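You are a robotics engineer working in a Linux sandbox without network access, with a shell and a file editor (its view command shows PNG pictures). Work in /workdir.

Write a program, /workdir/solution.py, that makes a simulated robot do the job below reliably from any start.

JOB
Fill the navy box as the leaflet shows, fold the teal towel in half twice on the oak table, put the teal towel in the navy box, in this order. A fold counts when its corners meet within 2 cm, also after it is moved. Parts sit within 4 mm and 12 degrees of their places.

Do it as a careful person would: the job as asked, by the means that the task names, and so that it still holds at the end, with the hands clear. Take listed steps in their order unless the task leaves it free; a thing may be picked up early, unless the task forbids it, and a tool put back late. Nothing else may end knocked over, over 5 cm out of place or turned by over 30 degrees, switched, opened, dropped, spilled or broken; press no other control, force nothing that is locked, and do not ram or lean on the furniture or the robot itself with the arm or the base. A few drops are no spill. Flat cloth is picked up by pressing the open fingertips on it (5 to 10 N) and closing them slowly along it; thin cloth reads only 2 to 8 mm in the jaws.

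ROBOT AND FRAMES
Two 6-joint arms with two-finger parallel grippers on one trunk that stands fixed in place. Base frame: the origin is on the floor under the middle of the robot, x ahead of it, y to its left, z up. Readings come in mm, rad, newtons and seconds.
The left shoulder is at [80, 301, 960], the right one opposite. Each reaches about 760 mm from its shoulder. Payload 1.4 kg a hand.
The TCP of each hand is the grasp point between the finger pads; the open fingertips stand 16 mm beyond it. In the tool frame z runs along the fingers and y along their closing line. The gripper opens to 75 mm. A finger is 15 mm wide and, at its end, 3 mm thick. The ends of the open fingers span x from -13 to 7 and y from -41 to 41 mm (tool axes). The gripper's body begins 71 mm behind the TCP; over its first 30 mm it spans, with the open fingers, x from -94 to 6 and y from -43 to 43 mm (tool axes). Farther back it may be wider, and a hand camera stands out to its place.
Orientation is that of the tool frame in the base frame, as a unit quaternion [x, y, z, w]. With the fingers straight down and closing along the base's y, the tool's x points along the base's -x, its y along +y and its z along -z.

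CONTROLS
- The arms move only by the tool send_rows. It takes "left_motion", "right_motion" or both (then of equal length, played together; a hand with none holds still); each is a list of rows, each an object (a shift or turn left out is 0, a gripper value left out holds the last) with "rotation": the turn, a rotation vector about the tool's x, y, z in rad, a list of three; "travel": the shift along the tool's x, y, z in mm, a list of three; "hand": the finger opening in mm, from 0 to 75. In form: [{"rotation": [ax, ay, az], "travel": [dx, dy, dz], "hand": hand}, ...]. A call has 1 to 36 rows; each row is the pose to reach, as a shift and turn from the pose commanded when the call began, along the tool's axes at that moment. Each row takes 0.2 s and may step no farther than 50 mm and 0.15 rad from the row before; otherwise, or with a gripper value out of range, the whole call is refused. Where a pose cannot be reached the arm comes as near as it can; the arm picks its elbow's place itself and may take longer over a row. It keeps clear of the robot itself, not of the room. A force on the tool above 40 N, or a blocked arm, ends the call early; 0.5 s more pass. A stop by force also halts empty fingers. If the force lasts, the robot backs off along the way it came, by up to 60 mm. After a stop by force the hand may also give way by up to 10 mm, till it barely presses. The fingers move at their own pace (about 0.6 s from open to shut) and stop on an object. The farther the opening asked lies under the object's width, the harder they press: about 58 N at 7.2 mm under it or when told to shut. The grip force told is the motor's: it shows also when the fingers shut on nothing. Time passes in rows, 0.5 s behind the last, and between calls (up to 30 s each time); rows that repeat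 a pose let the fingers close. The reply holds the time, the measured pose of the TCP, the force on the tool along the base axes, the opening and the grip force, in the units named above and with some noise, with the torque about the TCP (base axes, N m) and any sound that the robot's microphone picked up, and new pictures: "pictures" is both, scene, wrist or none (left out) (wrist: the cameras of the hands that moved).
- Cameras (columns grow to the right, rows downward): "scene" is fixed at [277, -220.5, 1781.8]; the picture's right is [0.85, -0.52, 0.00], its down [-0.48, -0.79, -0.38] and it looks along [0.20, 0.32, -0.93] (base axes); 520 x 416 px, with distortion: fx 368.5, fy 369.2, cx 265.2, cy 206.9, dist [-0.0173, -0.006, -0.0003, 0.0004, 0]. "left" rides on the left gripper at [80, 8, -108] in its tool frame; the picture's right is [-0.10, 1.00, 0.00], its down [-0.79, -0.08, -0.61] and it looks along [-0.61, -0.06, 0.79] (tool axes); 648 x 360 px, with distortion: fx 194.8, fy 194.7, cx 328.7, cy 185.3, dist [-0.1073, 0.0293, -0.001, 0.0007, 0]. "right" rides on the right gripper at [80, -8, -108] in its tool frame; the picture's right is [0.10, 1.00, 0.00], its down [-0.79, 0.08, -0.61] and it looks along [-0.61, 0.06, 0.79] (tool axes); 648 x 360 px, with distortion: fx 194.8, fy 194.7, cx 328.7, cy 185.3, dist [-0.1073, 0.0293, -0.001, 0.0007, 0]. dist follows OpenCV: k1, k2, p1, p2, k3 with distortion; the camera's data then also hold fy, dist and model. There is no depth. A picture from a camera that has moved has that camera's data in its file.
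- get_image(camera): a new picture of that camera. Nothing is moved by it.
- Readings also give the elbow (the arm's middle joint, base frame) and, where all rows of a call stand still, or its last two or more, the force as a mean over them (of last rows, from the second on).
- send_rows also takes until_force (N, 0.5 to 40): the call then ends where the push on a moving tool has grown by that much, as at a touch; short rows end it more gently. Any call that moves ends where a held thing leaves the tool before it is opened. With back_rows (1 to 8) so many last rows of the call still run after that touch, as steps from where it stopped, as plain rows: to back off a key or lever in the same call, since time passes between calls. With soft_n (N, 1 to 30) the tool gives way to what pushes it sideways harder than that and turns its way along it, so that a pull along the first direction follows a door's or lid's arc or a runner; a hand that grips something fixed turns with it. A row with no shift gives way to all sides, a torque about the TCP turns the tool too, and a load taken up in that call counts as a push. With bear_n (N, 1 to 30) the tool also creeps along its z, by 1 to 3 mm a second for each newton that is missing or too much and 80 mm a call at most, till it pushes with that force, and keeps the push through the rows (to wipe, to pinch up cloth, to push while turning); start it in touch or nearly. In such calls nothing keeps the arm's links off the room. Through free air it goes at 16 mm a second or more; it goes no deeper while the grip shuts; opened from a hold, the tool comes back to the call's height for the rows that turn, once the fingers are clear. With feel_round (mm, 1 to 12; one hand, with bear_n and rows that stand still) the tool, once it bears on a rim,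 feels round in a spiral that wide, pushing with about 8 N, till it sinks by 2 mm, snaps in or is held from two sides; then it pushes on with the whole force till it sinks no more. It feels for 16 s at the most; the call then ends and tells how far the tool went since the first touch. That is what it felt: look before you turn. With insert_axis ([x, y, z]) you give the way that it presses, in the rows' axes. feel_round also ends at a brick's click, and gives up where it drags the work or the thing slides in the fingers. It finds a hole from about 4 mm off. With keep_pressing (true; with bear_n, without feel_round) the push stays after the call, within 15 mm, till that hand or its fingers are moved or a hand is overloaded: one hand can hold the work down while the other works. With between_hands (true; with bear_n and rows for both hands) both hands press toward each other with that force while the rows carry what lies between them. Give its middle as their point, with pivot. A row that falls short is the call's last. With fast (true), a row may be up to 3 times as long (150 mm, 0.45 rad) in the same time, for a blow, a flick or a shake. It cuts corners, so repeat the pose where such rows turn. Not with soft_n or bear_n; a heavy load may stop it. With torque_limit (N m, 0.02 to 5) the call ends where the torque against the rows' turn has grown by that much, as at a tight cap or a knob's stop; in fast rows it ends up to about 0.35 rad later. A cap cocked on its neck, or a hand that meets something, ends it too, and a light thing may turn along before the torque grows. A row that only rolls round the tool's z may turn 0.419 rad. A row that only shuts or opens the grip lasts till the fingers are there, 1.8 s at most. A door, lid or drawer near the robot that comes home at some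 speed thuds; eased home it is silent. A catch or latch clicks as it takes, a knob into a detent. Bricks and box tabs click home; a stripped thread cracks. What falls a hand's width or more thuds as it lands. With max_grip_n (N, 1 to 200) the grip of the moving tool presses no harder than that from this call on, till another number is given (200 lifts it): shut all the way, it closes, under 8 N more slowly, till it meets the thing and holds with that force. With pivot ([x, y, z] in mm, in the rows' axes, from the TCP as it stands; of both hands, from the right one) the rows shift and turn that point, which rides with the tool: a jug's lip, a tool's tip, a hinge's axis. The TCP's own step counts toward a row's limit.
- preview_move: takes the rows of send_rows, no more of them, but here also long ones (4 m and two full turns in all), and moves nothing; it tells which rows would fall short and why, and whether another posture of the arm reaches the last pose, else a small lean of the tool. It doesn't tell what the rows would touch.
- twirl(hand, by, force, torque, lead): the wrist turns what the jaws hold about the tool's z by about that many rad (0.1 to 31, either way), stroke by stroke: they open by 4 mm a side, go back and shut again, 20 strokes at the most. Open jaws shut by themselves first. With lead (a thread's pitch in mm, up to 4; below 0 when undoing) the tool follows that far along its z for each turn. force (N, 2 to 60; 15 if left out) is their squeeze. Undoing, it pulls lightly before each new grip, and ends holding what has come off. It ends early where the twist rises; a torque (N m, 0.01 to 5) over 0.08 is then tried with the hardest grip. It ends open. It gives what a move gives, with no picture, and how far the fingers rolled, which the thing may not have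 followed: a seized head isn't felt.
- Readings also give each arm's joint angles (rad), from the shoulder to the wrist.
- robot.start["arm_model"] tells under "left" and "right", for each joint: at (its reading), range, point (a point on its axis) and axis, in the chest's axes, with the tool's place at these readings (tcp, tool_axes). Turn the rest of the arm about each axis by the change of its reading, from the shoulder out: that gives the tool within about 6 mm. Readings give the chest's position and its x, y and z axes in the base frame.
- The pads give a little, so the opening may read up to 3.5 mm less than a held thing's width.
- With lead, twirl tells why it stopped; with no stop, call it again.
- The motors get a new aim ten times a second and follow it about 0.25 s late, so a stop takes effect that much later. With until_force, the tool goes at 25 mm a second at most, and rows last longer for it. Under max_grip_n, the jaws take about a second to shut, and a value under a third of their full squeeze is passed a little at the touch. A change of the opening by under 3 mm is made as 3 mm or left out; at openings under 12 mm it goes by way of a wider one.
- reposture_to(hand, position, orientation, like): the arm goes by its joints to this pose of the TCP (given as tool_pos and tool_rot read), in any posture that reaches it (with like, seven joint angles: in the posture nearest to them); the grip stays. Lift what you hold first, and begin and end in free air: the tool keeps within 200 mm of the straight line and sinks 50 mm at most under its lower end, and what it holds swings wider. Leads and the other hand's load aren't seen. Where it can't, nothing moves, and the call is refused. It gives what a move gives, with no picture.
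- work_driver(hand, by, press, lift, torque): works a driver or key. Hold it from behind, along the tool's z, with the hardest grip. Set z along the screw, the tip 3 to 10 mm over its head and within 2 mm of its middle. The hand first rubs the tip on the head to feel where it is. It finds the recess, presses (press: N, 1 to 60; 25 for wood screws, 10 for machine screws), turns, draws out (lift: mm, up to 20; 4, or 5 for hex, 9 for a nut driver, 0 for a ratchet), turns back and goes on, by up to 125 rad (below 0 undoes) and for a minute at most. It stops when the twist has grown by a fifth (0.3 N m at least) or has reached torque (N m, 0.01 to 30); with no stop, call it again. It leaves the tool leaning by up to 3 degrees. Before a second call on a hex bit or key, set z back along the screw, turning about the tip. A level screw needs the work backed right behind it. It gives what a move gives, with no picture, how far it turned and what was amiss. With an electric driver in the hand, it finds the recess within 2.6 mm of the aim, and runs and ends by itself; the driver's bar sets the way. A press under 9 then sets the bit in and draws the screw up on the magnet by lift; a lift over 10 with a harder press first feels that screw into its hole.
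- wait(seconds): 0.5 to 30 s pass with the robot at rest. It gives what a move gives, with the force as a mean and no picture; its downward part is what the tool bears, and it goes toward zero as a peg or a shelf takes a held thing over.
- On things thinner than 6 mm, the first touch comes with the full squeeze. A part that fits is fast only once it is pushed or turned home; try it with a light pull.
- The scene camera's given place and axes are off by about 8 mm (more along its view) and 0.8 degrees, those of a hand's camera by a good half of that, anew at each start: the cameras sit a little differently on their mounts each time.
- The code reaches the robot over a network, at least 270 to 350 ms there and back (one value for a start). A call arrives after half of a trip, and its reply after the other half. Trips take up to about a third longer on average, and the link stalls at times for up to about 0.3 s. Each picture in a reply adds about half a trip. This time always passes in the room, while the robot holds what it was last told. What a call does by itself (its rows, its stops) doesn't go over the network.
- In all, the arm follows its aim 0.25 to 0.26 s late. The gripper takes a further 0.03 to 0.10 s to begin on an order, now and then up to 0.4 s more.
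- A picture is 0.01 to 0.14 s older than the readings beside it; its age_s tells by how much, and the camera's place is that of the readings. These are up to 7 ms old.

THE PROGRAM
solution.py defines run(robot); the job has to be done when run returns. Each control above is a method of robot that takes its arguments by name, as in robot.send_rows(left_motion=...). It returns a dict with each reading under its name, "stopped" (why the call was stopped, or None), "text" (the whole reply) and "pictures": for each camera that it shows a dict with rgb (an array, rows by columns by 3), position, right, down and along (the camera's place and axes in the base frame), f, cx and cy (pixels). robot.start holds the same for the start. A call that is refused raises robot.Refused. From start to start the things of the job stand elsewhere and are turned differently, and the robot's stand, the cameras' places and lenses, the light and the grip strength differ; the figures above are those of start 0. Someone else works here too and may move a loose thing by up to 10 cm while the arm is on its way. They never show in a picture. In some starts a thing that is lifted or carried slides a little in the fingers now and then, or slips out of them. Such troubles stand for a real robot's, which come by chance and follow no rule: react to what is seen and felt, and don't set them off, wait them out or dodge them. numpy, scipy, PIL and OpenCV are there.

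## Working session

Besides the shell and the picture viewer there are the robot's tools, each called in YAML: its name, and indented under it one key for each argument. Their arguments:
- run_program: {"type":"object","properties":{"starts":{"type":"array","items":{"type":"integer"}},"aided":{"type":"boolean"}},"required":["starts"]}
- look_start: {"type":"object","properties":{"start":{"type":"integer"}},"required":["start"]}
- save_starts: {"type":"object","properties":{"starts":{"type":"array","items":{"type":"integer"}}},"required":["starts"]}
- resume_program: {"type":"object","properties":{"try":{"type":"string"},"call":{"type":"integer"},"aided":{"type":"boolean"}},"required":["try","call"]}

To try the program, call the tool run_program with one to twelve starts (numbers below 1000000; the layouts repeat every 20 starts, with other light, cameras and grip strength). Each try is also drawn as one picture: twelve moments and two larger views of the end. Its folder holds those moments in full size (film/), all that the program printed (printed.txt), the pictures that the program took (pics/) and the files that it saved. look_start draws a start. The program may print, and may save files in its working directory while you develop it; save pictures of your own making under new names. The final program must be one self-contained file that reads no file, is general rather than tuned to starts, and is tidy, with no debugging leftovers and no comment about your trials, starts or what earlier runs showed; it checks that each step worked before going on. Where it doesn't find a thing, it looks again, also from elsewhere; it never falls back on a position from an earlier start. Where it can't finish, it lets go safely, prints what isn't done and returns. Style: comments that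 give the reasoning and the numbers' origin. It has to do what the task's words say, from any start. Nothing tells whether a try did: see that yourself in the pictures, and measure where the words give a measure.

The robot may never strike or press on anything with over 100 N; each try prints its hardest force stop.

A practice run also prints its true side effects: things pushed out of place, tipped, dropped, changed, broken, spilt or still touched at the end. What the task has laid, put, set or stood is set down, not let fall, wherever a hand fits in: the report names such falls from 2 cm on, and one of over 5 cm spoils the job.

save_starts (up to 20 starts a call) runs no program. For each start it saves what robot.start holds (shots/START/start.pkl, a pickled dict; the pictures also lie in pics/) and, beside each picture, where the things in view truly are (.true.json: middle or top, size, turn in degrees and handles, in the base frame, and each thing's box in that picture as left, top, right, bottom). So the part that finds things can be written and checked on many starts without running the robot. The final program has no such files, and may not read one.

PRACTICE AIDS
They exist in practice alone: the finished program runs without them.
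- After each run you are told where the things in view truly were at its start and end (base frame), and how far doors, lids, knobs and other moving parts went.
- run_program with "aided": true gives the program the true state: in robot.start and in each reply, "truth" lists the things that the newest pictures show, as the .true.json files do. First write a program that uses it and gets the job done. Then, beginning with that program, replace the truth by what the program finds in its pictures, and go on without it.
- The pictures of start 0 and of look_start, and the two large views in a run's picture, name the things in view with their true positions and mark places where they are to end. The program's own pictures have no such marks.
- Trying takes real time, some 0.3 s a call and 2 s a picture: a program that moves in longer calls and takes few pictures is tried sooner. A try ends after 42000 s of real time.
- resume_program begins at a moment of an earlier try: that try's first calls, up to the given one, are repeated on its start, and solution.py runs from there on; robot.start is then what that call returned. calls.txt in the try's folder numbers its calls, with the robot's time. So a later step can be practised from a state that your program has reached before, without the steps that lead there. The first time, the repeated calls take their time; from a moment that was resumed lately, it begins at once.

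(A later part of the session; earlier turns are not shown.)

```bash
            arm.move(rest.raised(55), 18, 58)
        elif self.held(arm):
            return self.put(arm, colour, name, cup)
        else:
            arm.grip(BALL_OPENING)
        bench.balls[colour] = bench.marks[name].pose @ seat
        self.look_again(arm, colour)

    def free_middle_cup(self):
        """The block is carried by its middle cup, so a ball in there goes to another."""
        bench = self.bench
        for _ in range(4):
            in_way = [colour for colour in bench.balls if self.lies_in(colour, bench.block @ BLOCK_CUPS[1])]
            if not in_way:
                return
            if not self.free_block_cups():
                break
            cup = self.free_block_cups()[0]
            if self.pick(bench.fetcher, in_way[0]):
                self.put(bench.fetcher, in_way[0], "block", cup)
        raise Trouble("cannot free the block's middle cup")

    def box(self, colour):
        bench, cup = self.bench, BALL_CUPS[colour]
        for _ in range(9):
            if self.lies_in(colour, bench.box @ cup):
                return
            own, other = (self.axes(arm, colour, bench.balls[colour])[0] for arm in (bench.filler, bench.fetcher))
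            relayed = any(self.lies_in(colour, bench.block @ seat) for seat in BLOCK_CUPS)
            if own < math.inf and (relayed or own < max(other, 0.7)):
                if self.pick(bench.filler, colour):
                    self.put(bench.filler, colour, "box", cup)
            else:
                relay = min(self.free_block_cups(), key=lambda seat: sum(
                    ball_axes(arm, bench.block @ seat)[0] for arm in (bench.filler, bench.fetcher)))
                if self.pick(bench.fetcher, colour):
                    self.put(bench.fetcher, colour, "block", relay)
        raise Trouble(f"the {colour} ball is not in its cup")
E
cat > src/65_parts.py <<'E'


# ---------------------------------------------------------------- tees, repairer and marker

FLOOR = 6.0  # the height of the holes' floors, alike in the block and in the insert
PART_IN_HAND = np.array([-1.5, 0.0, -2.0])  # where a part's top lies between the pads
PART_OPENING = 26.0
TEE_LENGTH = 70.0


class Part:
    """A part with its hole in the block and in the box. A flat one is held by its faces."""

    def __init__(self, name, stock, slot, length, flat):
        self.name, self.stock, self.slot, self.length, self.flat = name, stock, slot, length, flat
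        self.width = 4.0 if flat else 12.0

    def top(self, hole):
        return np.array([hole[0], hole[1], FLOOR + self.length])

    def axes(self, arm, block, box):
        """The cost and the tool axes (block frame, box frame) for taking and placing it with
        one and the same lean, so that it stays upright; None if there are none."""
        def headings(thing, hole, lean):
            point = thing @ self.top(hole)
            bearing = arm.bearing(point) - thing.yaw
            for heading in np.radians([90, -90]) if self.flat else bearing + np.radians([0, 30, -30]):
                pose = holding(point, thing.R @ hand_axes(heading, lean), PART_IN_HAND)
                if min(arm.slack(pose), arm.slack(pose.raised(35))) > REACH_MARGIN + 0.03:
                    yield heading

        # A flat part turned about is as good, but left as it stood if that costs little.
        options = [(abs(lean) + 0.2 * (self.flat and take != place), take, place, lean)
                   for lean in np.radians([0, -6, 6, 12, 18, 24, 30, 36])
                   for take in headings(block, self.stock, lean) for place in headings(box, self.slot, lean)]
        if not options:
            return math.inf, None, None
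        cost, take, place, lean = min(options, key=lambda option: option[0])
        return cost, hand_axes(take, lean), hand_axes(place, lean)


PARTS = [Part(f"tee {k + 1}", stock, hole, TEE_LENGTH, False)
         for k, (stock, hole) in enumerate(zip(STOCK_TEES, TEE_HOLES))]
PARTS += [Part("pitch repairer", STOCK_REPAIRER, REPAIRER_SLOT, 72.0, True),
          Part("ball marker", STOCK_MARKER, MARKER_SLOT, 40.0, True)]


def tee_edge(inner, outer):
    """Orange against the block's wood (at which this measure is zero), the insert or a finger."""
    inside, outside = (rgb[..., 0] - 1.35 * rgb[..., 1] for rgb in (inner, outer))
    return inside - outside, (inside > 8) & (inside - outside > 14)


def fit_tee(view, top, tip, doubt, reach):
    """Fit a tee, given by its two ends, to a picture. `doubt` is that of its top's place along
    the three axes. Gives both ends anew, or None."""
    axis = unit(tip - top)
    side = unit(np.cross(axis, view.pose.p - tip))
    near = np.cross(side, axis)
    # The shaft is 4.4 mm thick and ends flat; of the head, 12 mm wide, the far rim stands clear.
    pieces = [Outline.line(tip - axis * 3 + side * 2.2 * sign, top + axis * 24 + side * 2.2 * sign, 9, side * sign)
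              for sign in (1, -1)]
    pieces.append(Outline.line(tip + near * 2.0 - side, tip + near * 2.0 + side, 5, axis))
    head = Outline.ring(top, 6.0, 16, np.c_[near, side, axis])
    far = head.outward @ near < 0.2
    outline = Outline.joined(pieces + [Outline(head.points[far], head.along[far], head.outward[far])])

    def moved(values):
        R = turn(side * values[3] + near * values[4])
        return Pose(top - R @ top + values[:3], R)

    fit = fit_edges(view, lambda values: outline.placed(moved(values)).drawn(view), np.r_[doubt, 0.08, 0.08],
                    tee_edge, (reach, reach / 2, 2, 1.5))
    return moved(fit.values) @ [top, tip] if fit.used[:18].sum() >= 7 else None


class Parts:
    """Moves the small parts from the block to their holes in the insert."""

    # Where a flat part is tried if it does not go in: across its slot, then also along it.
    NUDGES = [(0, 0), (0, 0), (0.9, 0), (-0.9, 0), (0, 1.5), (0, -1.5), (1.8, 0), (-1.8, 0),
              (0.9, 2), (-0.9, -2), (0.9, -2), (-0.9, 2), (0, 3.5), (0, -3.5), (2.7, 0), (-2.7, 0)]

    def __init__(self, bench):
        self.bench = bench
        self.arm = bench.filler

    def held(self, part):
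        return max(part.width - 4, 1.0) < self.arm.opening < part.width + 2

    def take(self, part):
        """Draw a part from the block. Gives its two ends in the tool's frame, or None."""
        bench, arm = self.bench, self.arm

        def above(block):
            R = part.axes(arm, block, bench.box)[1]
            if R is None:
                raise Trouble(f"the {part.name} stands out of reach")
            return block @ holding(part.top(part.stock), R, PART_IN_HAND).raised(32)

        view, here = bench.visit(arm, "block", above, PART_OPENING, SAFE_Z + 10)
        if here is None:
            return None
        R, top = above(here).R, part.top(part.stock)
        if not part.flat:
            # A tee leans in its hole, so that its head may be 5 mm off.
            ends = fit_tee(view, bench.block @ top, bench.block @ part.stock - UP * 2, [4, 4, 0.5], 8)
            if ends is None:
                return None
            top = bench.block.inv() @ ends[0]
        grasp = holding(here @ top, R, PART_IN_HAND)
        arm.move(grasp, 9)
        arm.settle(grasp)
        arm.grip(0, max_grip_n=35)
        hand = arm.pose
        foot = here @ [part.stock[0], part.stock[1], FLOOR]
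        ends = hand.inv() @ [here @ top, foot]
        ends[:, 1] = 0  # the pads bring it into their middle plane
        if self.held(part) and arm.move(hand.raised(18), 5) and arm.move(hand.raised(35), 12) and self.held(part):
            return ends
        arm.grip(PART_OPENING)
        return None

    def insert(self, part, ends):
        """Find the hole by pecking: the part is lowered, and lifted again where it meets the
        insert, so that it is never dragged. Tells whether it went home."""
        bench, arm = self.bench, self.arm

        def upright(box):
            """Tool axes that hold the part plumb and square to its slot."""
            R = part.axes(arm, bench.block, box)[2]
            if R is None:
                raise Trouble("the box stands out of reach")
            return box.R @ R

        view, here = bench.visit(arm, "box", lambda box: holding(box @ part.slot, upright(box), ends[1]).raised(18),
                                 0, TABLE_Z + 100 + part.length)
        if here is None:
            return False
        R = upright(here)
        for across, along in self.NUDGES:
            if not self.held(part):
                return False
            if not part.flat:
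                seen = fit_tee(view, *(view.tool @ ends), [1.5, 1.5, 0.4], 7)
                if seen is not None:
                    ends = view.tool.inv() @ seen
                    across, along = across / 2, along / 2
                R = arm.eased(Pose(arm.pose.p, turn(np.cross(R @ unit(ends[1] - ends[0]), -UP)) @ R)).R
            mouth = here @ (part.slot + [across, along, 0])
            entry = holding(mouth, R, ends[1])
            arm.move(entry.raised(3), 6)
            arm.settle(entry.raised(3), 0.7, 2, ends[1])
            depth = self.press(entry, ends[1], 6)
            if depth > 3:
                depth = self.press(entry, ends[1], INSERT_TOP - FLOOR)
                if depth > 14:
                    return True
            # Where it met the insert, the height of its end is known for certain.
            if abs(depth) > 1.5 and depth < 3:
                ends = ends - R.T @ UP * -depth
            view, seen = bench.watch(arm, "box")
            here = seen or here
            arm.move(entry.raised(5 - min(depth, 0)), 6)
        return False

    def press(self, entry, end, depth):
        """Aim the part's end at a depth under the entry; gives the depth that it reaches."""
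        self.arm.move(entry.raised(-depth), 4)
        return (entry @ end - self.arm.pose @ end)[2]

    def box(self, part):
        arm = self.arm
        for _ in range(3):
            ends = self.take(part)
            if ends is None:
                continue
            if not self.insert(part, ends):
                break
            arm.grip(PART_OPENING)
            arm.move(arm.pose.raised(35), 14)
            return
        raise Trouble(f"the {part.name} is not in its place")
E
cat > src/70_block.py <<'E'


# ---------------------------------------------------------------- the block

class Carrier:
    """No arm reaches both the block and the box. So one arm carries the block to the open
    towel, where the other reaches it, and puts it back when it is empty."""

    OPENING = 44.0  # one finger in the middle cup, the other outside: 22 mm of wood between

    def __init__(self, bench):
        self.bench = bench
        self.arm = bench.fetcher
        self.home = None

    def grasp(self, *places):
        """The lean needed to hold the block at all these places, and the tool's pose on it."""
        for lean in np.radians([0, 6, -6, 12, 18, 24]):
            grasp = holding(np.array([2.0 + 8 * lean, 59.0, 9.5]), hand_axes(0, lean), FINGERTIP)
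            if all(self.arm.slack((place @ grasp).raised(lift)) > REACH_MARGIN + 0.03
                   for place in places for lift in (0, 45)):
                return abs(lean), grasp
        return math.inf, None

    def effort(self, place):
        """How hard it is to empty the block at this place."""
        bench = self.bench
        costs = [part.axes(bench.filler, place, bench.box)[0] for part in (PARTS[5], PARTS[4], PARTS[0])]
        return sum(costs) / 2 if max(costs) == math.inf else sum(costs) / 2 + min(
            sum(ball_axes(arm, place @ cup)[0] for arm in (bench.filler, bench.fetcher)) for cup in BLOCK_CUPS[:2]) / 2

    def sweeps_a_ball(self, start, end):
        loose = [ball for ball in self.bench.balls.values()
                 if not within(start.inv() @ ball, 0, BLOCK_SIZE[:2])]
        return any(box_distance(ball, start.blend(end, share), -BLOCK_SIZE / 2, BLOCK_SIZE * [0.5, 0.5, 3]) < BALL_R + 6
                   for ball in loose for share in np.linspace(0.1, 1, 10))

    def station(self):
        """The best place for the block: well on the towel and clear of the box."""
        bench = self.bench
        corners = BLOCK_SIZE * [[0.5, 0.5, 0], [0.5, -0.5, 0], [-0.5, 0.5, 0], [-0.5, -0.5, 0]]
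        best = (math.inf, None)
        for swing in np.radians([0, -20, 20, -40, 40]):
            for x in (-25, -50, -75):
                for y in np.arange(-100, 101, 25):
                    place = Pose(bench.towel @ [x, y, LAYER], about_z(bench.box.yaw + swing))
                    cost = 0.3 * abs(swing) + 0.002 * abs(x) + 0.5 * self.sweeps_a_ball(bench.block, place)
                    if cost < best[0] and np.abs(bench.box.inv() @ (place @ corners))[:, 1].min() > BOX_SIZE[1] / 2 + 30:
                        cost += self.grasp(bench.block, place)[0]
                        if cost < best[0]:
                            best = min(best, (cost + self.effort(place), place), key=lambda option: option[0])
        if best[1] is None:
            raise Trouble("no place for the block is within reach of both arms")
        return best[1]

    def held(self):
        return 19 < self.arm.opening < 30

    def carry(self, goal):
        """One go at carrying the block; wherever it ends, it is set down and let go."""
        bench, arm = self.bench, self.arm

        def above(block):
            grasp = self.grasp(block, goal)[1]
            if grasp is None:
                raise Trouble("the block stands out of reach")
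            return (block @ grasp).raised(45)

        _, here = bench.visit(arm, "block", above, self.OPENING)
        if here is None:
            return
        self.home = self.home or bench.block
        taken = above(here).raised(-45)
        arm.move(taken.raised(18), 14)
        arm.settle(taken.raised(18))
        arm.move(taken, 6)
        arm.grip(0, max_grip_n=200)
        # It is carried just clear of the towel's edge, so that a slip does no harm.
        start, lift = bench.block, 68 if self.sweeps_a_ball(bench.block, goal) else 24
        hold = arm.pose.inv() @ here
        reached = start
        for share in (0, 0, 0.3, 0.65, 1):
            pose = start.blend(goal, share).at_height(TABLE_Z + lift) @ hold.inv()
            if not (self.held() and arm.move(pose, 22 if share else 7, 0)):
                break
            reached = start.blend(goal, share)
            arm.settle(pose, 3.0, 1)
            hold = self.in_hand(hold)
        else:
            arm.move(goal.raised(6) @ hold.inv(), 7)
            arm.settle(goal.raised(6) @ hold.inv(), 3.0, 1)
        if self.held():
            # As the table takes the weight, the sag goes out of the arm.
            reached = bench.landmark("block", arm.pose @ hold).pose
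            arm.sag = np.zeros(6)
            arm.play(arm.line(inverse(arm.side, arm.aim), arm.row(reached @ hold.inv()), 5), 0)
        arm.sag = np.zeros(6)
        arm.grip(self.OPENING)
        arm.move(arm.pose.raised(45), 12)
        bench.marks["block"] = bench.landmark("block", reached)
        for colour, ball in bench.balls.items():
            if within(start.inv() @ ball, 0, BLOCK_SIZE[:2]):
                bench.balls[colour] = bench.block @ (start.inv() @ ball)
        if bench.watch(arm, "block")[1] is None:
            bench.marks["block"] = bench.landmark("block", bench.search({"block": find_block})["block"])

    def in_hand(self, hold):
        """The block tips a little in the fingers; see how it now hangs from the tool."""
        view = self.arm.look()
        sighting = Landmark(block_edges, view.tool @ hold).spot(view, 6, 3)
        return view.tool.inv() @ view.pose @ sighting[0].inv() if sighting else hold

    def move_to(self, goal, close_enough):
        for _ in range(4):
            self.carry(goal)
            gap = self.bench.block.twist_to(goal)
            if norm(gap[3:5]) < close_enough and abs(gap[2]) < 0.12:
                return
        raise Trouble("the block could not be carried")

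    def needed(self):
        return self.effort(self.bench.block) > 1.5

    def bring(self):
        self.move_to(self.station(), 15)

    def put_back(self):
        if self.home is not None:
            self.move_to(self.home, 12)
            self.home = None
E
cat > src/90_run.py <<'E'


# ---------------------------------------------------------------- the job

def fill_box(bench):
    balls, carrier = Balls(bench), Carrier(bench)
    if carrier.needed():
        balls.free_middle_cup()
        carrier.bring()
    for colour in BALL_CUPS:
        balls.box(colour)
    parts = Parts(bench)
    for part in PARTS:
        parts.box(part)
    carrier.put_back()


def run(robot):
    bench = Bench(robot)
    bench.look_round()
    fill_box(bench)
    bench.park()
E
sed -i 's/^import math$/import math\nfrom functools import partial/' src/00_head.py
cat > exp/trace.py <<'E'
import functools as _ft
def _brief(x):
    if isinstance(x,Pose): return f'P{np.round(x.p,1)}y{math.degrees(x.yaw):.1f}'
    if isinstance(x,Arm): return x.side
    if isinstance(x,Part): return x.name
    if isinstance(x,View): return 'v'
    if isinstance(x,(tuple,list)): return '('+','.join(map(_brief,x))+')'
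    if isinstance(x,dict): return '{'+','.join(f'{k}:{_brief(v)}' for k,v in x.items())+'}'
    if isinstance(x,np.ndarray): return str(np.round(x,1).tolist())
    if isinstance(x,float): return f'{x:.2f}'
    return 'f' if callable(x) else str(x)[:30]
def trace(cls,*names,extra=None):
    for name in names:
        def mk(f,name):
            def g(self,*a,**k):
                r=f(self,*a,**k);say(cls.__name__+'.'+name,_brief(a),'->',_brief(r),extra(self,a,r) if extra else '');return r
            return g
        setattr(cls,name,mk(getattr(cls,name),name))
def near_truth(name,p):
    ts=_REC.seen.get(name) if hasattr(_REC,'seen') else None
    if not ts: return ''
    t=min(ts,key=lambda t:norm(np.array(t['centre'])-p));return f"T{t['centre']}t{t['tilt']}z{t['foot_top_z']}"
_N={'box':'navy box','block':'wooden stock block'}
trace(Bench,'search','calibrate')
trace(Bench,'watch',extra=lambda s,a,r:near_truth(_N[a[1]],np.zeros(3)))
trace(Survey,'sight_fingers')
trace(Balls,'pick','put')
trace(Balls,'look_again',extra=lambda s,a,r:near_truth(a[1]+' gift ball',np.zeros(3)))
trace(Parts,'take','insert','press',extra=lambda s,a,r:f'w{s.arm.opening} F{s.arm.force}'+(f' miss{np.round((s.arm.pose@a[1]-a[0]@a[1])[:2],1)}' if len(a)==3 else ''))
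trace(Carrier,'station','carry','needed','in_hand',extra=lambda s,a,r:near_truth(_N['block'],np.zeros(3))+f' sag{np.round(s.arm.sag*1000)} z{s.arm.pose.p[2]:.0f}')
trace(Arm,'anchor')
_fit_tee=fit_tee
def fit_tee(view,top,tip,*a):
    r=_fit_tee(view,top,tip,*a);say('   fit_tee',_brief((top,tip)),'->',_brief(r),near_truth('orange golf tee',top));return r
E
cat > exp/r.py <<'E'
def run(robot):
    bench=Bench(robot);bench.look_round();say({k:_brief(m.pose) for k,m in bench.marks.items()},_brief(bench.balls));checkpoint('look',bench)
    balls,carrier=Balls(bench),Carrier(bench)
    if carrier.needed():
        balls.free_middle_cup();carrier.bring()
    checkpoint('block',(bench,carrier))
    for colour in BALL_CUPS: balls.box(colour)
    checkpoint('balls',(bench,carrier))
    parts=Parts(bench)
    for part in PARTS: parts.box(part)
    checkpoint('parts',(bench,carrier))
    carrier.put_back();bench.park();checkpoint('filled',bench)
E
cat > dev/t_plan.py <<'E'
from lib import *
import time,types
for s in range(20):
    st,T=shot(s);T.update({k:v for k,v in shot(s+20)[1].items() if k not in T})
    B=Bench(types.SimpleNamespace(start=st));P=lambda t:Pose([*t['centre'][:2],740],about_z(math.radians(t['yaw']+90)))
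    C=np.array(T['teal towel']['own_corners']);m=C.mean(0);d=sum((c-m)*np.sign((c-m)[1]) for c in C)
    B.towel=Pose([*m[:2],740],about_z(math.atan2(-d[0],d[1])));B.marks={'box':Landmark(box_edges,P(T['navy box'])),'block':Landmark(block_edges,P(T['wooden stock block']))}
    B.balls={c:np.array(T[c+' gift ball']['centre']) for c in BALL_CUPS};B.filler,B.fetcher=B.rig.right,B.rig.left
    c=Carrier(B);t0=time.time();need=c.needed();S=B.block
    if need:
        try: S=c.station()
        except Trouble as e: print(s,e);continue
    t=time.time()-t0;sw=c.sweeps_a_ball(B.block,S);g=c.grasp(B.block,S)[0];B.marks['block']=Landmark(block_edges,S)
    print(s,need,(B.towel.inv()@S.p)[:2].round(),round(math.degrees(S.yaw)),'sweep',sw,'g',round(g,1),[round(p.axes(B.filler,S,B.box)[0],1) for p in PARTS],[round(Balls(B).axes(B.fetcher,k,B.balls[k])[0],1) for k in BALL_CUPS],[round(Balls(B).axes(B.filler,k,B.box@BALL_CUPS[k]+UP*11.5)[0],1) for k in BALL_CUPS],f'{t:.1f}s')
E
python3 dev/t_plan.py 2>&1 | sed 's/np.float64//g'
```

```text
0 True [ -75. -100.] 0 sweep False g 0.0 [(0.0), (0.0), (0.0), (0.0), (0.0), (0.0)] [(0.1), (0.0), (0.8)] [(0.0), (0.0), (0.0)] 0.5s
1 True [ -75. -100.] -20 sweep False g 0.0 [(0.0), (0.0), (0.0), (0.1), (0.2), (0.3)] [(0.0), (0.5), (0.0)] [(0.0), (0.0), (0.0)] 1.4s
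2 True [ -25. -100.] 0 sweep False g 0.0 [(0.0), (0.0), (0.0), (0.0), (0.0), (0.0)] [(0.0), (0.4), (0.0)] [(0.0), (0.0), (0.0)] 0.3s
3 True [ -50. -100.] 0 sweep False g 0.0 [(0.0), (0.0), (0.0), (0.0), (0.0), (0.1)] [(0.2), (0.5), (0.4)] [(0.0), (0.0), (0.0)] 0.6s
4 True [ -25. -100.] 0 sweep False g 0.0 [(0.0), (0.0), (0.0), (0.0), (0.0), (0.0)] [(0.0), (0.0), (0.0)] [(0.0), (0.0), (0.0)] 0.2s
5 True [-75. -75.] 0 sweep False g 0.1 [(0.0), (0.0), (0.0), (0.0), (0.0), (0.0)] [(0.0), (0.6), (0.4)] [(0.0), (0.0), (0.0)] 0.7s
6 True [-75. -75.] 0 sweep False g 0.0 [(0.0), (0.0), (0.0), (0.0), (0.0), (0.0)] [(0.0), (0.1), (0.8)] [(0.0), (0.0), (0.0)] 0.5s
7 False [-63. 302.] 2 sweep False g 0.0 [(0.0), (0.0), (0.0), (0.0), (0.3), (0.5)] [(0.0), (1.4), (0.8)] [(0.5), (0.1), (0.0)] 0.0s
8 True [ -75. -100.] 0 sweep False g 0.0 [(0.0), (0.0), (0.0), (0.0), (0.1), (0.1)] [(0.0), (0.3), (0.6)] [(0.0), (0.0), (0.0)] 0.9s
9 True [ -50. -100.] 0 sweep False g 0.0 [(0.0), (0.0), (0.0), (0.0), (0.0), (0.1)] [(0.6), (0.8), (0.0)] [(0.0), (0.0), (0.0)] 0.3s
10 True [-75. -75.] -20 sweep False g 0.2 [(0.0), (0.0), (0.0), (0.0), (0.2), (0.5)] [(0.4), (0.8), (0.1)] [(0.0), (0.0), (0.0)] 1.3s
11 True [ -25. -100.] 0 sweep False g 0.0 [(0.0), (0.0), (0.0), (0.0), (0.0), (0.0)] [(0.0), (0.3), (0.7)] [(0.0), (0.0), (0.0)] 0.3s
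12 True [ -75. -100.] 0 sweep False g 0.0 [(0.0), (0.0), (0.0), (0.0), (0.0), (0.1)] [(0.6), (0.6), (0.0)] [(0.0), (0.0), (0.0)] 0.8s
13 True [-75. -75.] -20 sweep False g 0.2 [(0.0), (0.0), (0.0), (0.1), (0.3), (0.7)] [(0.0), (0.0), (0.5)] [(0.0), (0.0), (0.0)] 1.6s
14 True [ -75. -100.] 0 sweep False g 0.0 [(0.0), (0.0), (0.0), (0.0), (0.0), (0.1)] [(0.3), (0.0), (0.6)] [(0.0), (0.0), (0.0)] 0.6s
15 True [ -75. -100.] 0 sweep False g 0.0 [(0.0), (0.0), (0.0), (0.0), (0.0), (0.1)] [(0.0), (0.2), (0.1)] [(0.0), (0.0), (0.0)] 0.7s
16 True [ -25. -100.] 0 sweep False g 0.0 [(0.0), (0.0), (0.0), (0.0), (0.0), (0.0)] [(0.0), (0.5), (0.7)] [(0.0), (0.0), (0.0)] 0.3s
17 True [-75. -75.] -20 sweep False g 0.2 [(0.0), (0.0), (0.1), (0.2), (0.3), (0.5)] [(0.0), (0.3), (0.0)] [(0.0), (0.0), (0.0)] 1.4s
18 True [-50. -75.] 0 sweep False g 0.0 [(0.0), (0.0), (0.0), (0.0), (0.0), (0.0)] [(0.0), (0.6), (0.0)] [(0.0), (0.0), (0.0)] 0.3s
19 True [ -50. -100.] 0 sweep False g 0.0 [(0.0), (0.0), (0.0), (0.0), (0.0), (0.0)] [(0.1), (0.0), (0.6)] [(0.0), (0.0), (0.0)] 0.3s
```

```bash
cd /workdir && ls src exp dev && wc -l src/*
```

```text
dev:
A.pkl
base0.py
blkposes.pkl
build.py
cam0.py
col.py
fit0.py
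fit1.py
fit2.py
fr.py
kin0.py
lag.py
leaf.py
lib.py
mont.py
pics.py
show.py
summ.py
t_find.py
t_plan.py
t_survey.py
tips0.py
tips1.py
wrap.py
x.py

exp:
common.py
e1.py
e10.py
e11.py
e2.py
e3.py
e4.py
e5.py
e6.py
e7.py
e8.py
e9.py
r.py
trace.py

src:
00_head.py
10_geometry.py
20_view.py
25_things.py
30_survey.py
35_find.py
40_rig.py
50_bench.py
60_balls.py
65_parts.py
70_block.py
90_run.py
   12 src/00_head.py
  151 src/10_geometry.py
  232 src/20_view.py
   78 src/25_things.py
  201 src/30_survey.py
  112 src/35_find.py
  224 src/40_rig.py
  189 src/50_bench.py
  144 src/60_balls.py
  183 src/65_parts.py
  130 src/70_block.py
   22 src/90_run.py
 1678 total
```

```bash
cd /workdir && cat src/00_head* src/10_geometry* src/25_things*
```

```text
"""Fill the golf gift box as its leaflet shows, fold the towel twice and lay it in the box.

Lengths are in mm and angles in rad, in the robot's base frame.
"""
import math
from functools import partial

import cv2
import numpy as np
from scipy import ndimage
from scipy.optimize import least_squares
from scipy.spatial.transform import Rotation


# ---------------------------------------------------------------- geometry

UP = np.array([0.0, 0.0, 1.0])


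def unit(v):
    return np.asarray(v, float) / max(np.linalg.norm(v), 1e-9)


def norm(v):
    return float(np.linalg.norm(v))


def turn(vector):
    """Rotation matrix of a rotation vector."""
    return cv2.Rodrigues(np.asarray(vector, float))[0]


def turn_vector(R):
    return Rotation.from_matrix(R).as_rotvec()


def about_x(a):
    c, s = math.cos(a), math.sin(a)
    return np.array([[1, 0, 0], [0, c, -s], [0, s, c]])


def about_y(a):
    c, s = math.cos(a), math.sin(a)
    return np.array([[c, 0, s], [0, 1, 0], [-s, 0, c]])


def about_z(a):
    c, s = math.cos(a), math.sin(a)
    return np.array([[c, -s, 0], [s, c, 0], [0, 0, 1]])


def wrapped(a):
    return (a + math.pi) % (2 * math.pi) - math.pi


class Pose:
    """A place and an orientation; `@` chains poses or carries points (one to a row)."""

    def __init__(self, p=(0, 0, 0), R=None):
        self.p = np.array(p, float)
        self.R = np.eye(3) if R is None else np.array(R, float)

    def __matmul__(self, other):
        if isinstance(other, Pose):
            return Pose(self.R @ other.p + self.p, self.R @ other.R)
        return np.asarray(other, float) @ self.R.T + self.p

    def inv(self):
        return Pose(-self.R.T @ self.p, self.R.T)

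    def shifted(self, by):
        return Pose(self.p + by, self.R)

    def raised(self, by):
        return self.shifted(UP * by)

    def at_height(self, z):
        return self.raised(z - self.p[2])

    def nudged(self, twist):
        """Turned about its own origin by twist[:3] and shifted by twist[3:] (outer axes)."""
        return Pose(self.p + twist[3:], turn(twist[:3]) @ self.R)

    def twist_to(self, other):
        return np.r_[turn_vector(other.R @ self.R.T), other.p - self.p]

    def blend(self, other, share):
        return self.nudged(self.twist_to(other) * share)

    @property
    def yaw(self):
        return math.atan2(self.R[1, 0], self.R[0, 0])


FINGERS_DOWN = np.diag([-1.0, 1.0, -1.0])


def hand_axes(heading, lean=0.0):
    """Tool axes with the camera looking along `heading` and the fingers leaning that way.

    The closing line stays level, so both fingertips are equally high."""
    return about_z(heading) @ about_y(-lean) @ FINGERS_DOWN


# ---------------------------------------------------------------- kinematics

# Link lengths and joint ranges are those of robot.start["arm_model"], with the joints
# counted as yaw, shoulder, elbow, wrist pitch, wrist yaw and roll.
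SHOULDER = {"left": np.array([60.0, 300.0, 960.0]), "right": np.array([60.0, -300.0, 960.0])}
UPPER_ARM = 264.0
FOREARM = math.hypot(245.0, 60.0)
FOREARM_BEND = math.atan2(60.0, 245.0)
WRIST = 74.0
WRIST_TO_TCP = np.array([44.0, 0.0, 166.3])
# The elbow's lower end keeps it 0.3 rad short of straight, where it still has some stiffness.
JOINT_LOW = np.array([-2.55, -1.53, FOREARM_BEND + 0.3, -1.53, -1.53, -2.05])
JOINT_HIGH = np.array([2.55, 2.05, 3.05, 1.53, 1.53, 2.05])


def forward(side, q):
    """Tool pose at these joint angles, with a point on each joint's axis and the axis."""
    R0 = about_z(q[0])
    R1 = R0 @ about_y(q[1])
    R2 = R1 @ about_y(q[2] - math.pi / 2)
    R3 = R2 @ about_y(q[3] - math.pi / 2)
    R4 = R3 @ about_x(q[4])
    R = R4 @ about_z(q[5]) @ FINGERS_DOWN
    shoulder = SHOULDER[side] + R0[:, 0] * 20
    elbow = shoulder + R1[:, 2] * UPPER_ARM
    pitch = elbow + R2 @ [245.0, 0.0, 60.0]
    wrist = pitch - R3[:, 2] * WRIST
    points = np.array([SHOULDER[side], shoulder, elbow, pitch, wrist, wrist])
    axes = np.array([UP, R0[:, 1], R0[:, 1], R0[:, 1], R3[:, 0], R4[:, 2]])
    return Pose(wrist + R @ WRIST_TO_TCP, R), points, axes


def inverse(side, pose):
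    """Joint angles for a tool pose. Out of reach, the elbow comes out bent the wrong way."""
    wrist = pose.p - pose.R @ WRIST_TO_TCP - SHOULDER[side]
    yaw = math.atan2(wrist[1], wrist[0])
    M = about_z(-yaw) @ pose.R @ FINGERS_DOWN
    pitch = math.atan2(M[0, 2], M[2, 2])
    out = math.hypot(wrist[0], wrist[1]) + WRIST * math.sin(pitch) - 20
    up = wrist[2] + WRIST * math.cos(pitch)
    cosine = (out ** 2 + up ** 2 - UPPER_ARM ** 2 - FOREARM ** 2) / (2 * UPPER_ARM * FOREARM)
    bend = math.acos(max(cosine, -1.0)) if cosine <= 1 else -math.sqrt(2 * (cosine - 1))
    shoulder = math.atan2(out, up) - math.atan2(FOREARM * math.sin(bend),
                                                UPPER_ARM + FOREARM * math.cos(bend))
    elbow = bend + FOREARM_BEND
    return np.array([yaw, shoulder, elbow, pitch + math.pi - shoulder - elbow,
                     math.asin(np.clip(-M[1, 2], -1, 1)), math.atan2(M[1, 0], M[1, 1])])


def joints_of(side, readings):
    """The robot's seven joint readings (mirrored on the left, the third unused) as used here."""
    yaw, shoulder, _, elbow, pitch, wrist, roll = readings
    mirror = -1 if side == "left" else 1
    return np.array([mirror * yaw, shoulder, elbow, pitch, mirror * (math.pi / 2 - wrist), -mirror * roll])


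def joint_slack(q):
    """How far (rad) the tightest joint is from its end; below zero the pose is out of reach."""
    return float(min((q - JOINT_LOW).min(), (JOINT_HIGH - q).min()))


# ---------------------------------------------------------------- the things of the job

# Sizes are the things' own, measured on them; where each one stands is always found anew.
TABLE_Z = 740.0
BALL_R = 21.35  # a golf ball is 42.7 mm across
CUP_R = 18.0    # the round seats for the balls, in the insert and in the block
BALL_SEATED = math.sqrt(BALL_R ** 2 - CUP_R ** 2)  # a seated ball's middle over the rim

TOWEL_SIZE = np.array([280.0, 380.0])
LAYER = 6.0  # the towel's thickness

# The box's frame: origin on the table under its middle, x from the insert to the empty bay.
BOX_SIZE = np.array([330.0, 250.0, 32.0])
BOX_WALL = 4.1
BOX_FLOOR = 6.0
INSERT_TOP = 26.0
INSERT_END = -39.2
BAY_MIDDLE = np.array([61.0, 0.0, BOX_FLOOR])
# The leaflet: white on the left, yellow in the middle, pink on the right. Its steps are the
# balls, the tees, the pitch repairer (prongs down) and the ball marker.
BALL_CUPS = {"pink": np.array([-73.4, -75.0, INSERT_TOP]),
             "yellow": np.array([-73.4, 0.0, INSERT_TOP]),
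             "white": np.array([-73.4, 75.0, INSERT_TOP])}
TEE_HOLES = [np.array([-132.3, y, INSERT_TOP]) for y in (102.9, 71.9, 40.9, 9.9)]
REPAIRER_SLOT = np.array([-132.3, -32.0, INSERT_TOP])
MARKER_SLOT = np.array([-132.3, -87.0, INSERT_TOP])
INSERT_OUTLINE = Outline.joined(
    [Outline.ring(cup, CUP_R, 20) for cup in BALL_CUPS.values()]
    + [Outline.ring(hole, 2.45, 8) for hole in TEE_HOLES]
    + [Outline.oblong(REPAIRER_SLOT, 4.3, 22.5, 4), Outline.oblong(MARKER_SLOT, 4.3, 40.5, 4),
       Outline.line((INSERT_END, -110, INSERT_TOP), (INSERT_END, 110, INSERT_TOP), 20, (-1, 0, 0))])


def box_edges(eye):
    """The box's outline and contrast as seen from `eye` (box frame). A wall shows its foot
    against the table when the eye is outside it, and hides the insert's edge from there."""
    outer, inner = [], [INSERT_OUTLINE]
    for out in np.array([(1.0, 0, 0), (-1, 0, 0), (0, 1, 0), (0, -1, 0)]):
        half = abs(out @ BOX_SIZE) / 2
        run = np.cross(UP, out) * (BOX_SIZE / 2 - 8)
        middle = out * half + UP * (0 if eye @ out > half else BOX_SIZE[2])
        outer.append(Outline.line(middle - run, middle + run, 14, out))
        middle = out * (half - BOX_WALL) + UP * (BOX_SIZE[2] if eye @ out > half - BOX_WALL else INSERT_TOP)
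        if out[0] < 0:
            inner.append(Outline.line(middle - run, middle + run, 14, -out))
        elif out[1]:
            inner.append(Outline.line(middle + [-152, 0, 0], middle + [INSERT_END - 5, 0, 0], 8, -out))
    return assorted((Outline.joined(inner), hole_in_insert), (Outline.joined(outer), rim_of_box))


# The block's frame: origin under its middle, x from the tees to the marker.
BLOCK_SIZE = np.array([250.0, 145.0, 22.0])
BLOCK_TOP = BLOCK_SIZE[2]
BLOCK_CUPS = [np.array([x, 32.7, BLOCK_TOP]) for x in (-75.0, 5.0, 85.0)]
STOCK_TEES = [np.array([x, -37.0, BLOCK_TOP]) for x in (-107.0, -71.3, -35.5, 0.3)]
STOCK_REPAIRER = np.array([48.0, -37.0, BLOCK_TOP])
STOCK_MARKER = np.array([98.5, -37.0, BLOCK_TOP])


def block_edges(eye):
    """The block's cups and upper rim; they look alike from everywhere."""
    return assorted((Outline.joined([Outline.ring(cup, CUP_R, 28) for cup in BLOCK_CUPS]), hole_in_block),
                    (Outline.oblong(UP * BLOCK_TOP, *BLOCK_SIZE[:2], 12), rim_of(is_wood)))


# One fingertip's edge as the hand's camera sees it: tool axes, y from the finger's pad.
FINGER_EDGE = np.array([[-11.8, 0.1, 8.8], [-4.6, 0.1, 16.8], [5.1, 0.2, 16.2], [6.1, 1.6, 16.0],
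                        [5.9, 2.8, 15.4], [6.1, 3.2, 12.2], [5.9, 5.9, -1.6]])
FINGERTIP = np.array([0.0, 0.0, 16.0])


def finger_outline(opening, sign):
    corners = (FINGER_EDGE + [0, opening / 2, 0]) * [1, sign, 1]
    outward = np.array([(0, -1, 0), (0, -1, 0), (1, -1, 0), (1, 1, 0), (0, 1, 0), (0, 1, 0)])
    return Outline.joined([Outline.line(*piece) for piece in zip(
        corners[:-1], corners[1:], (5, 3, 2, 2, 3, 5), outward * [1, sign, 1])])
```

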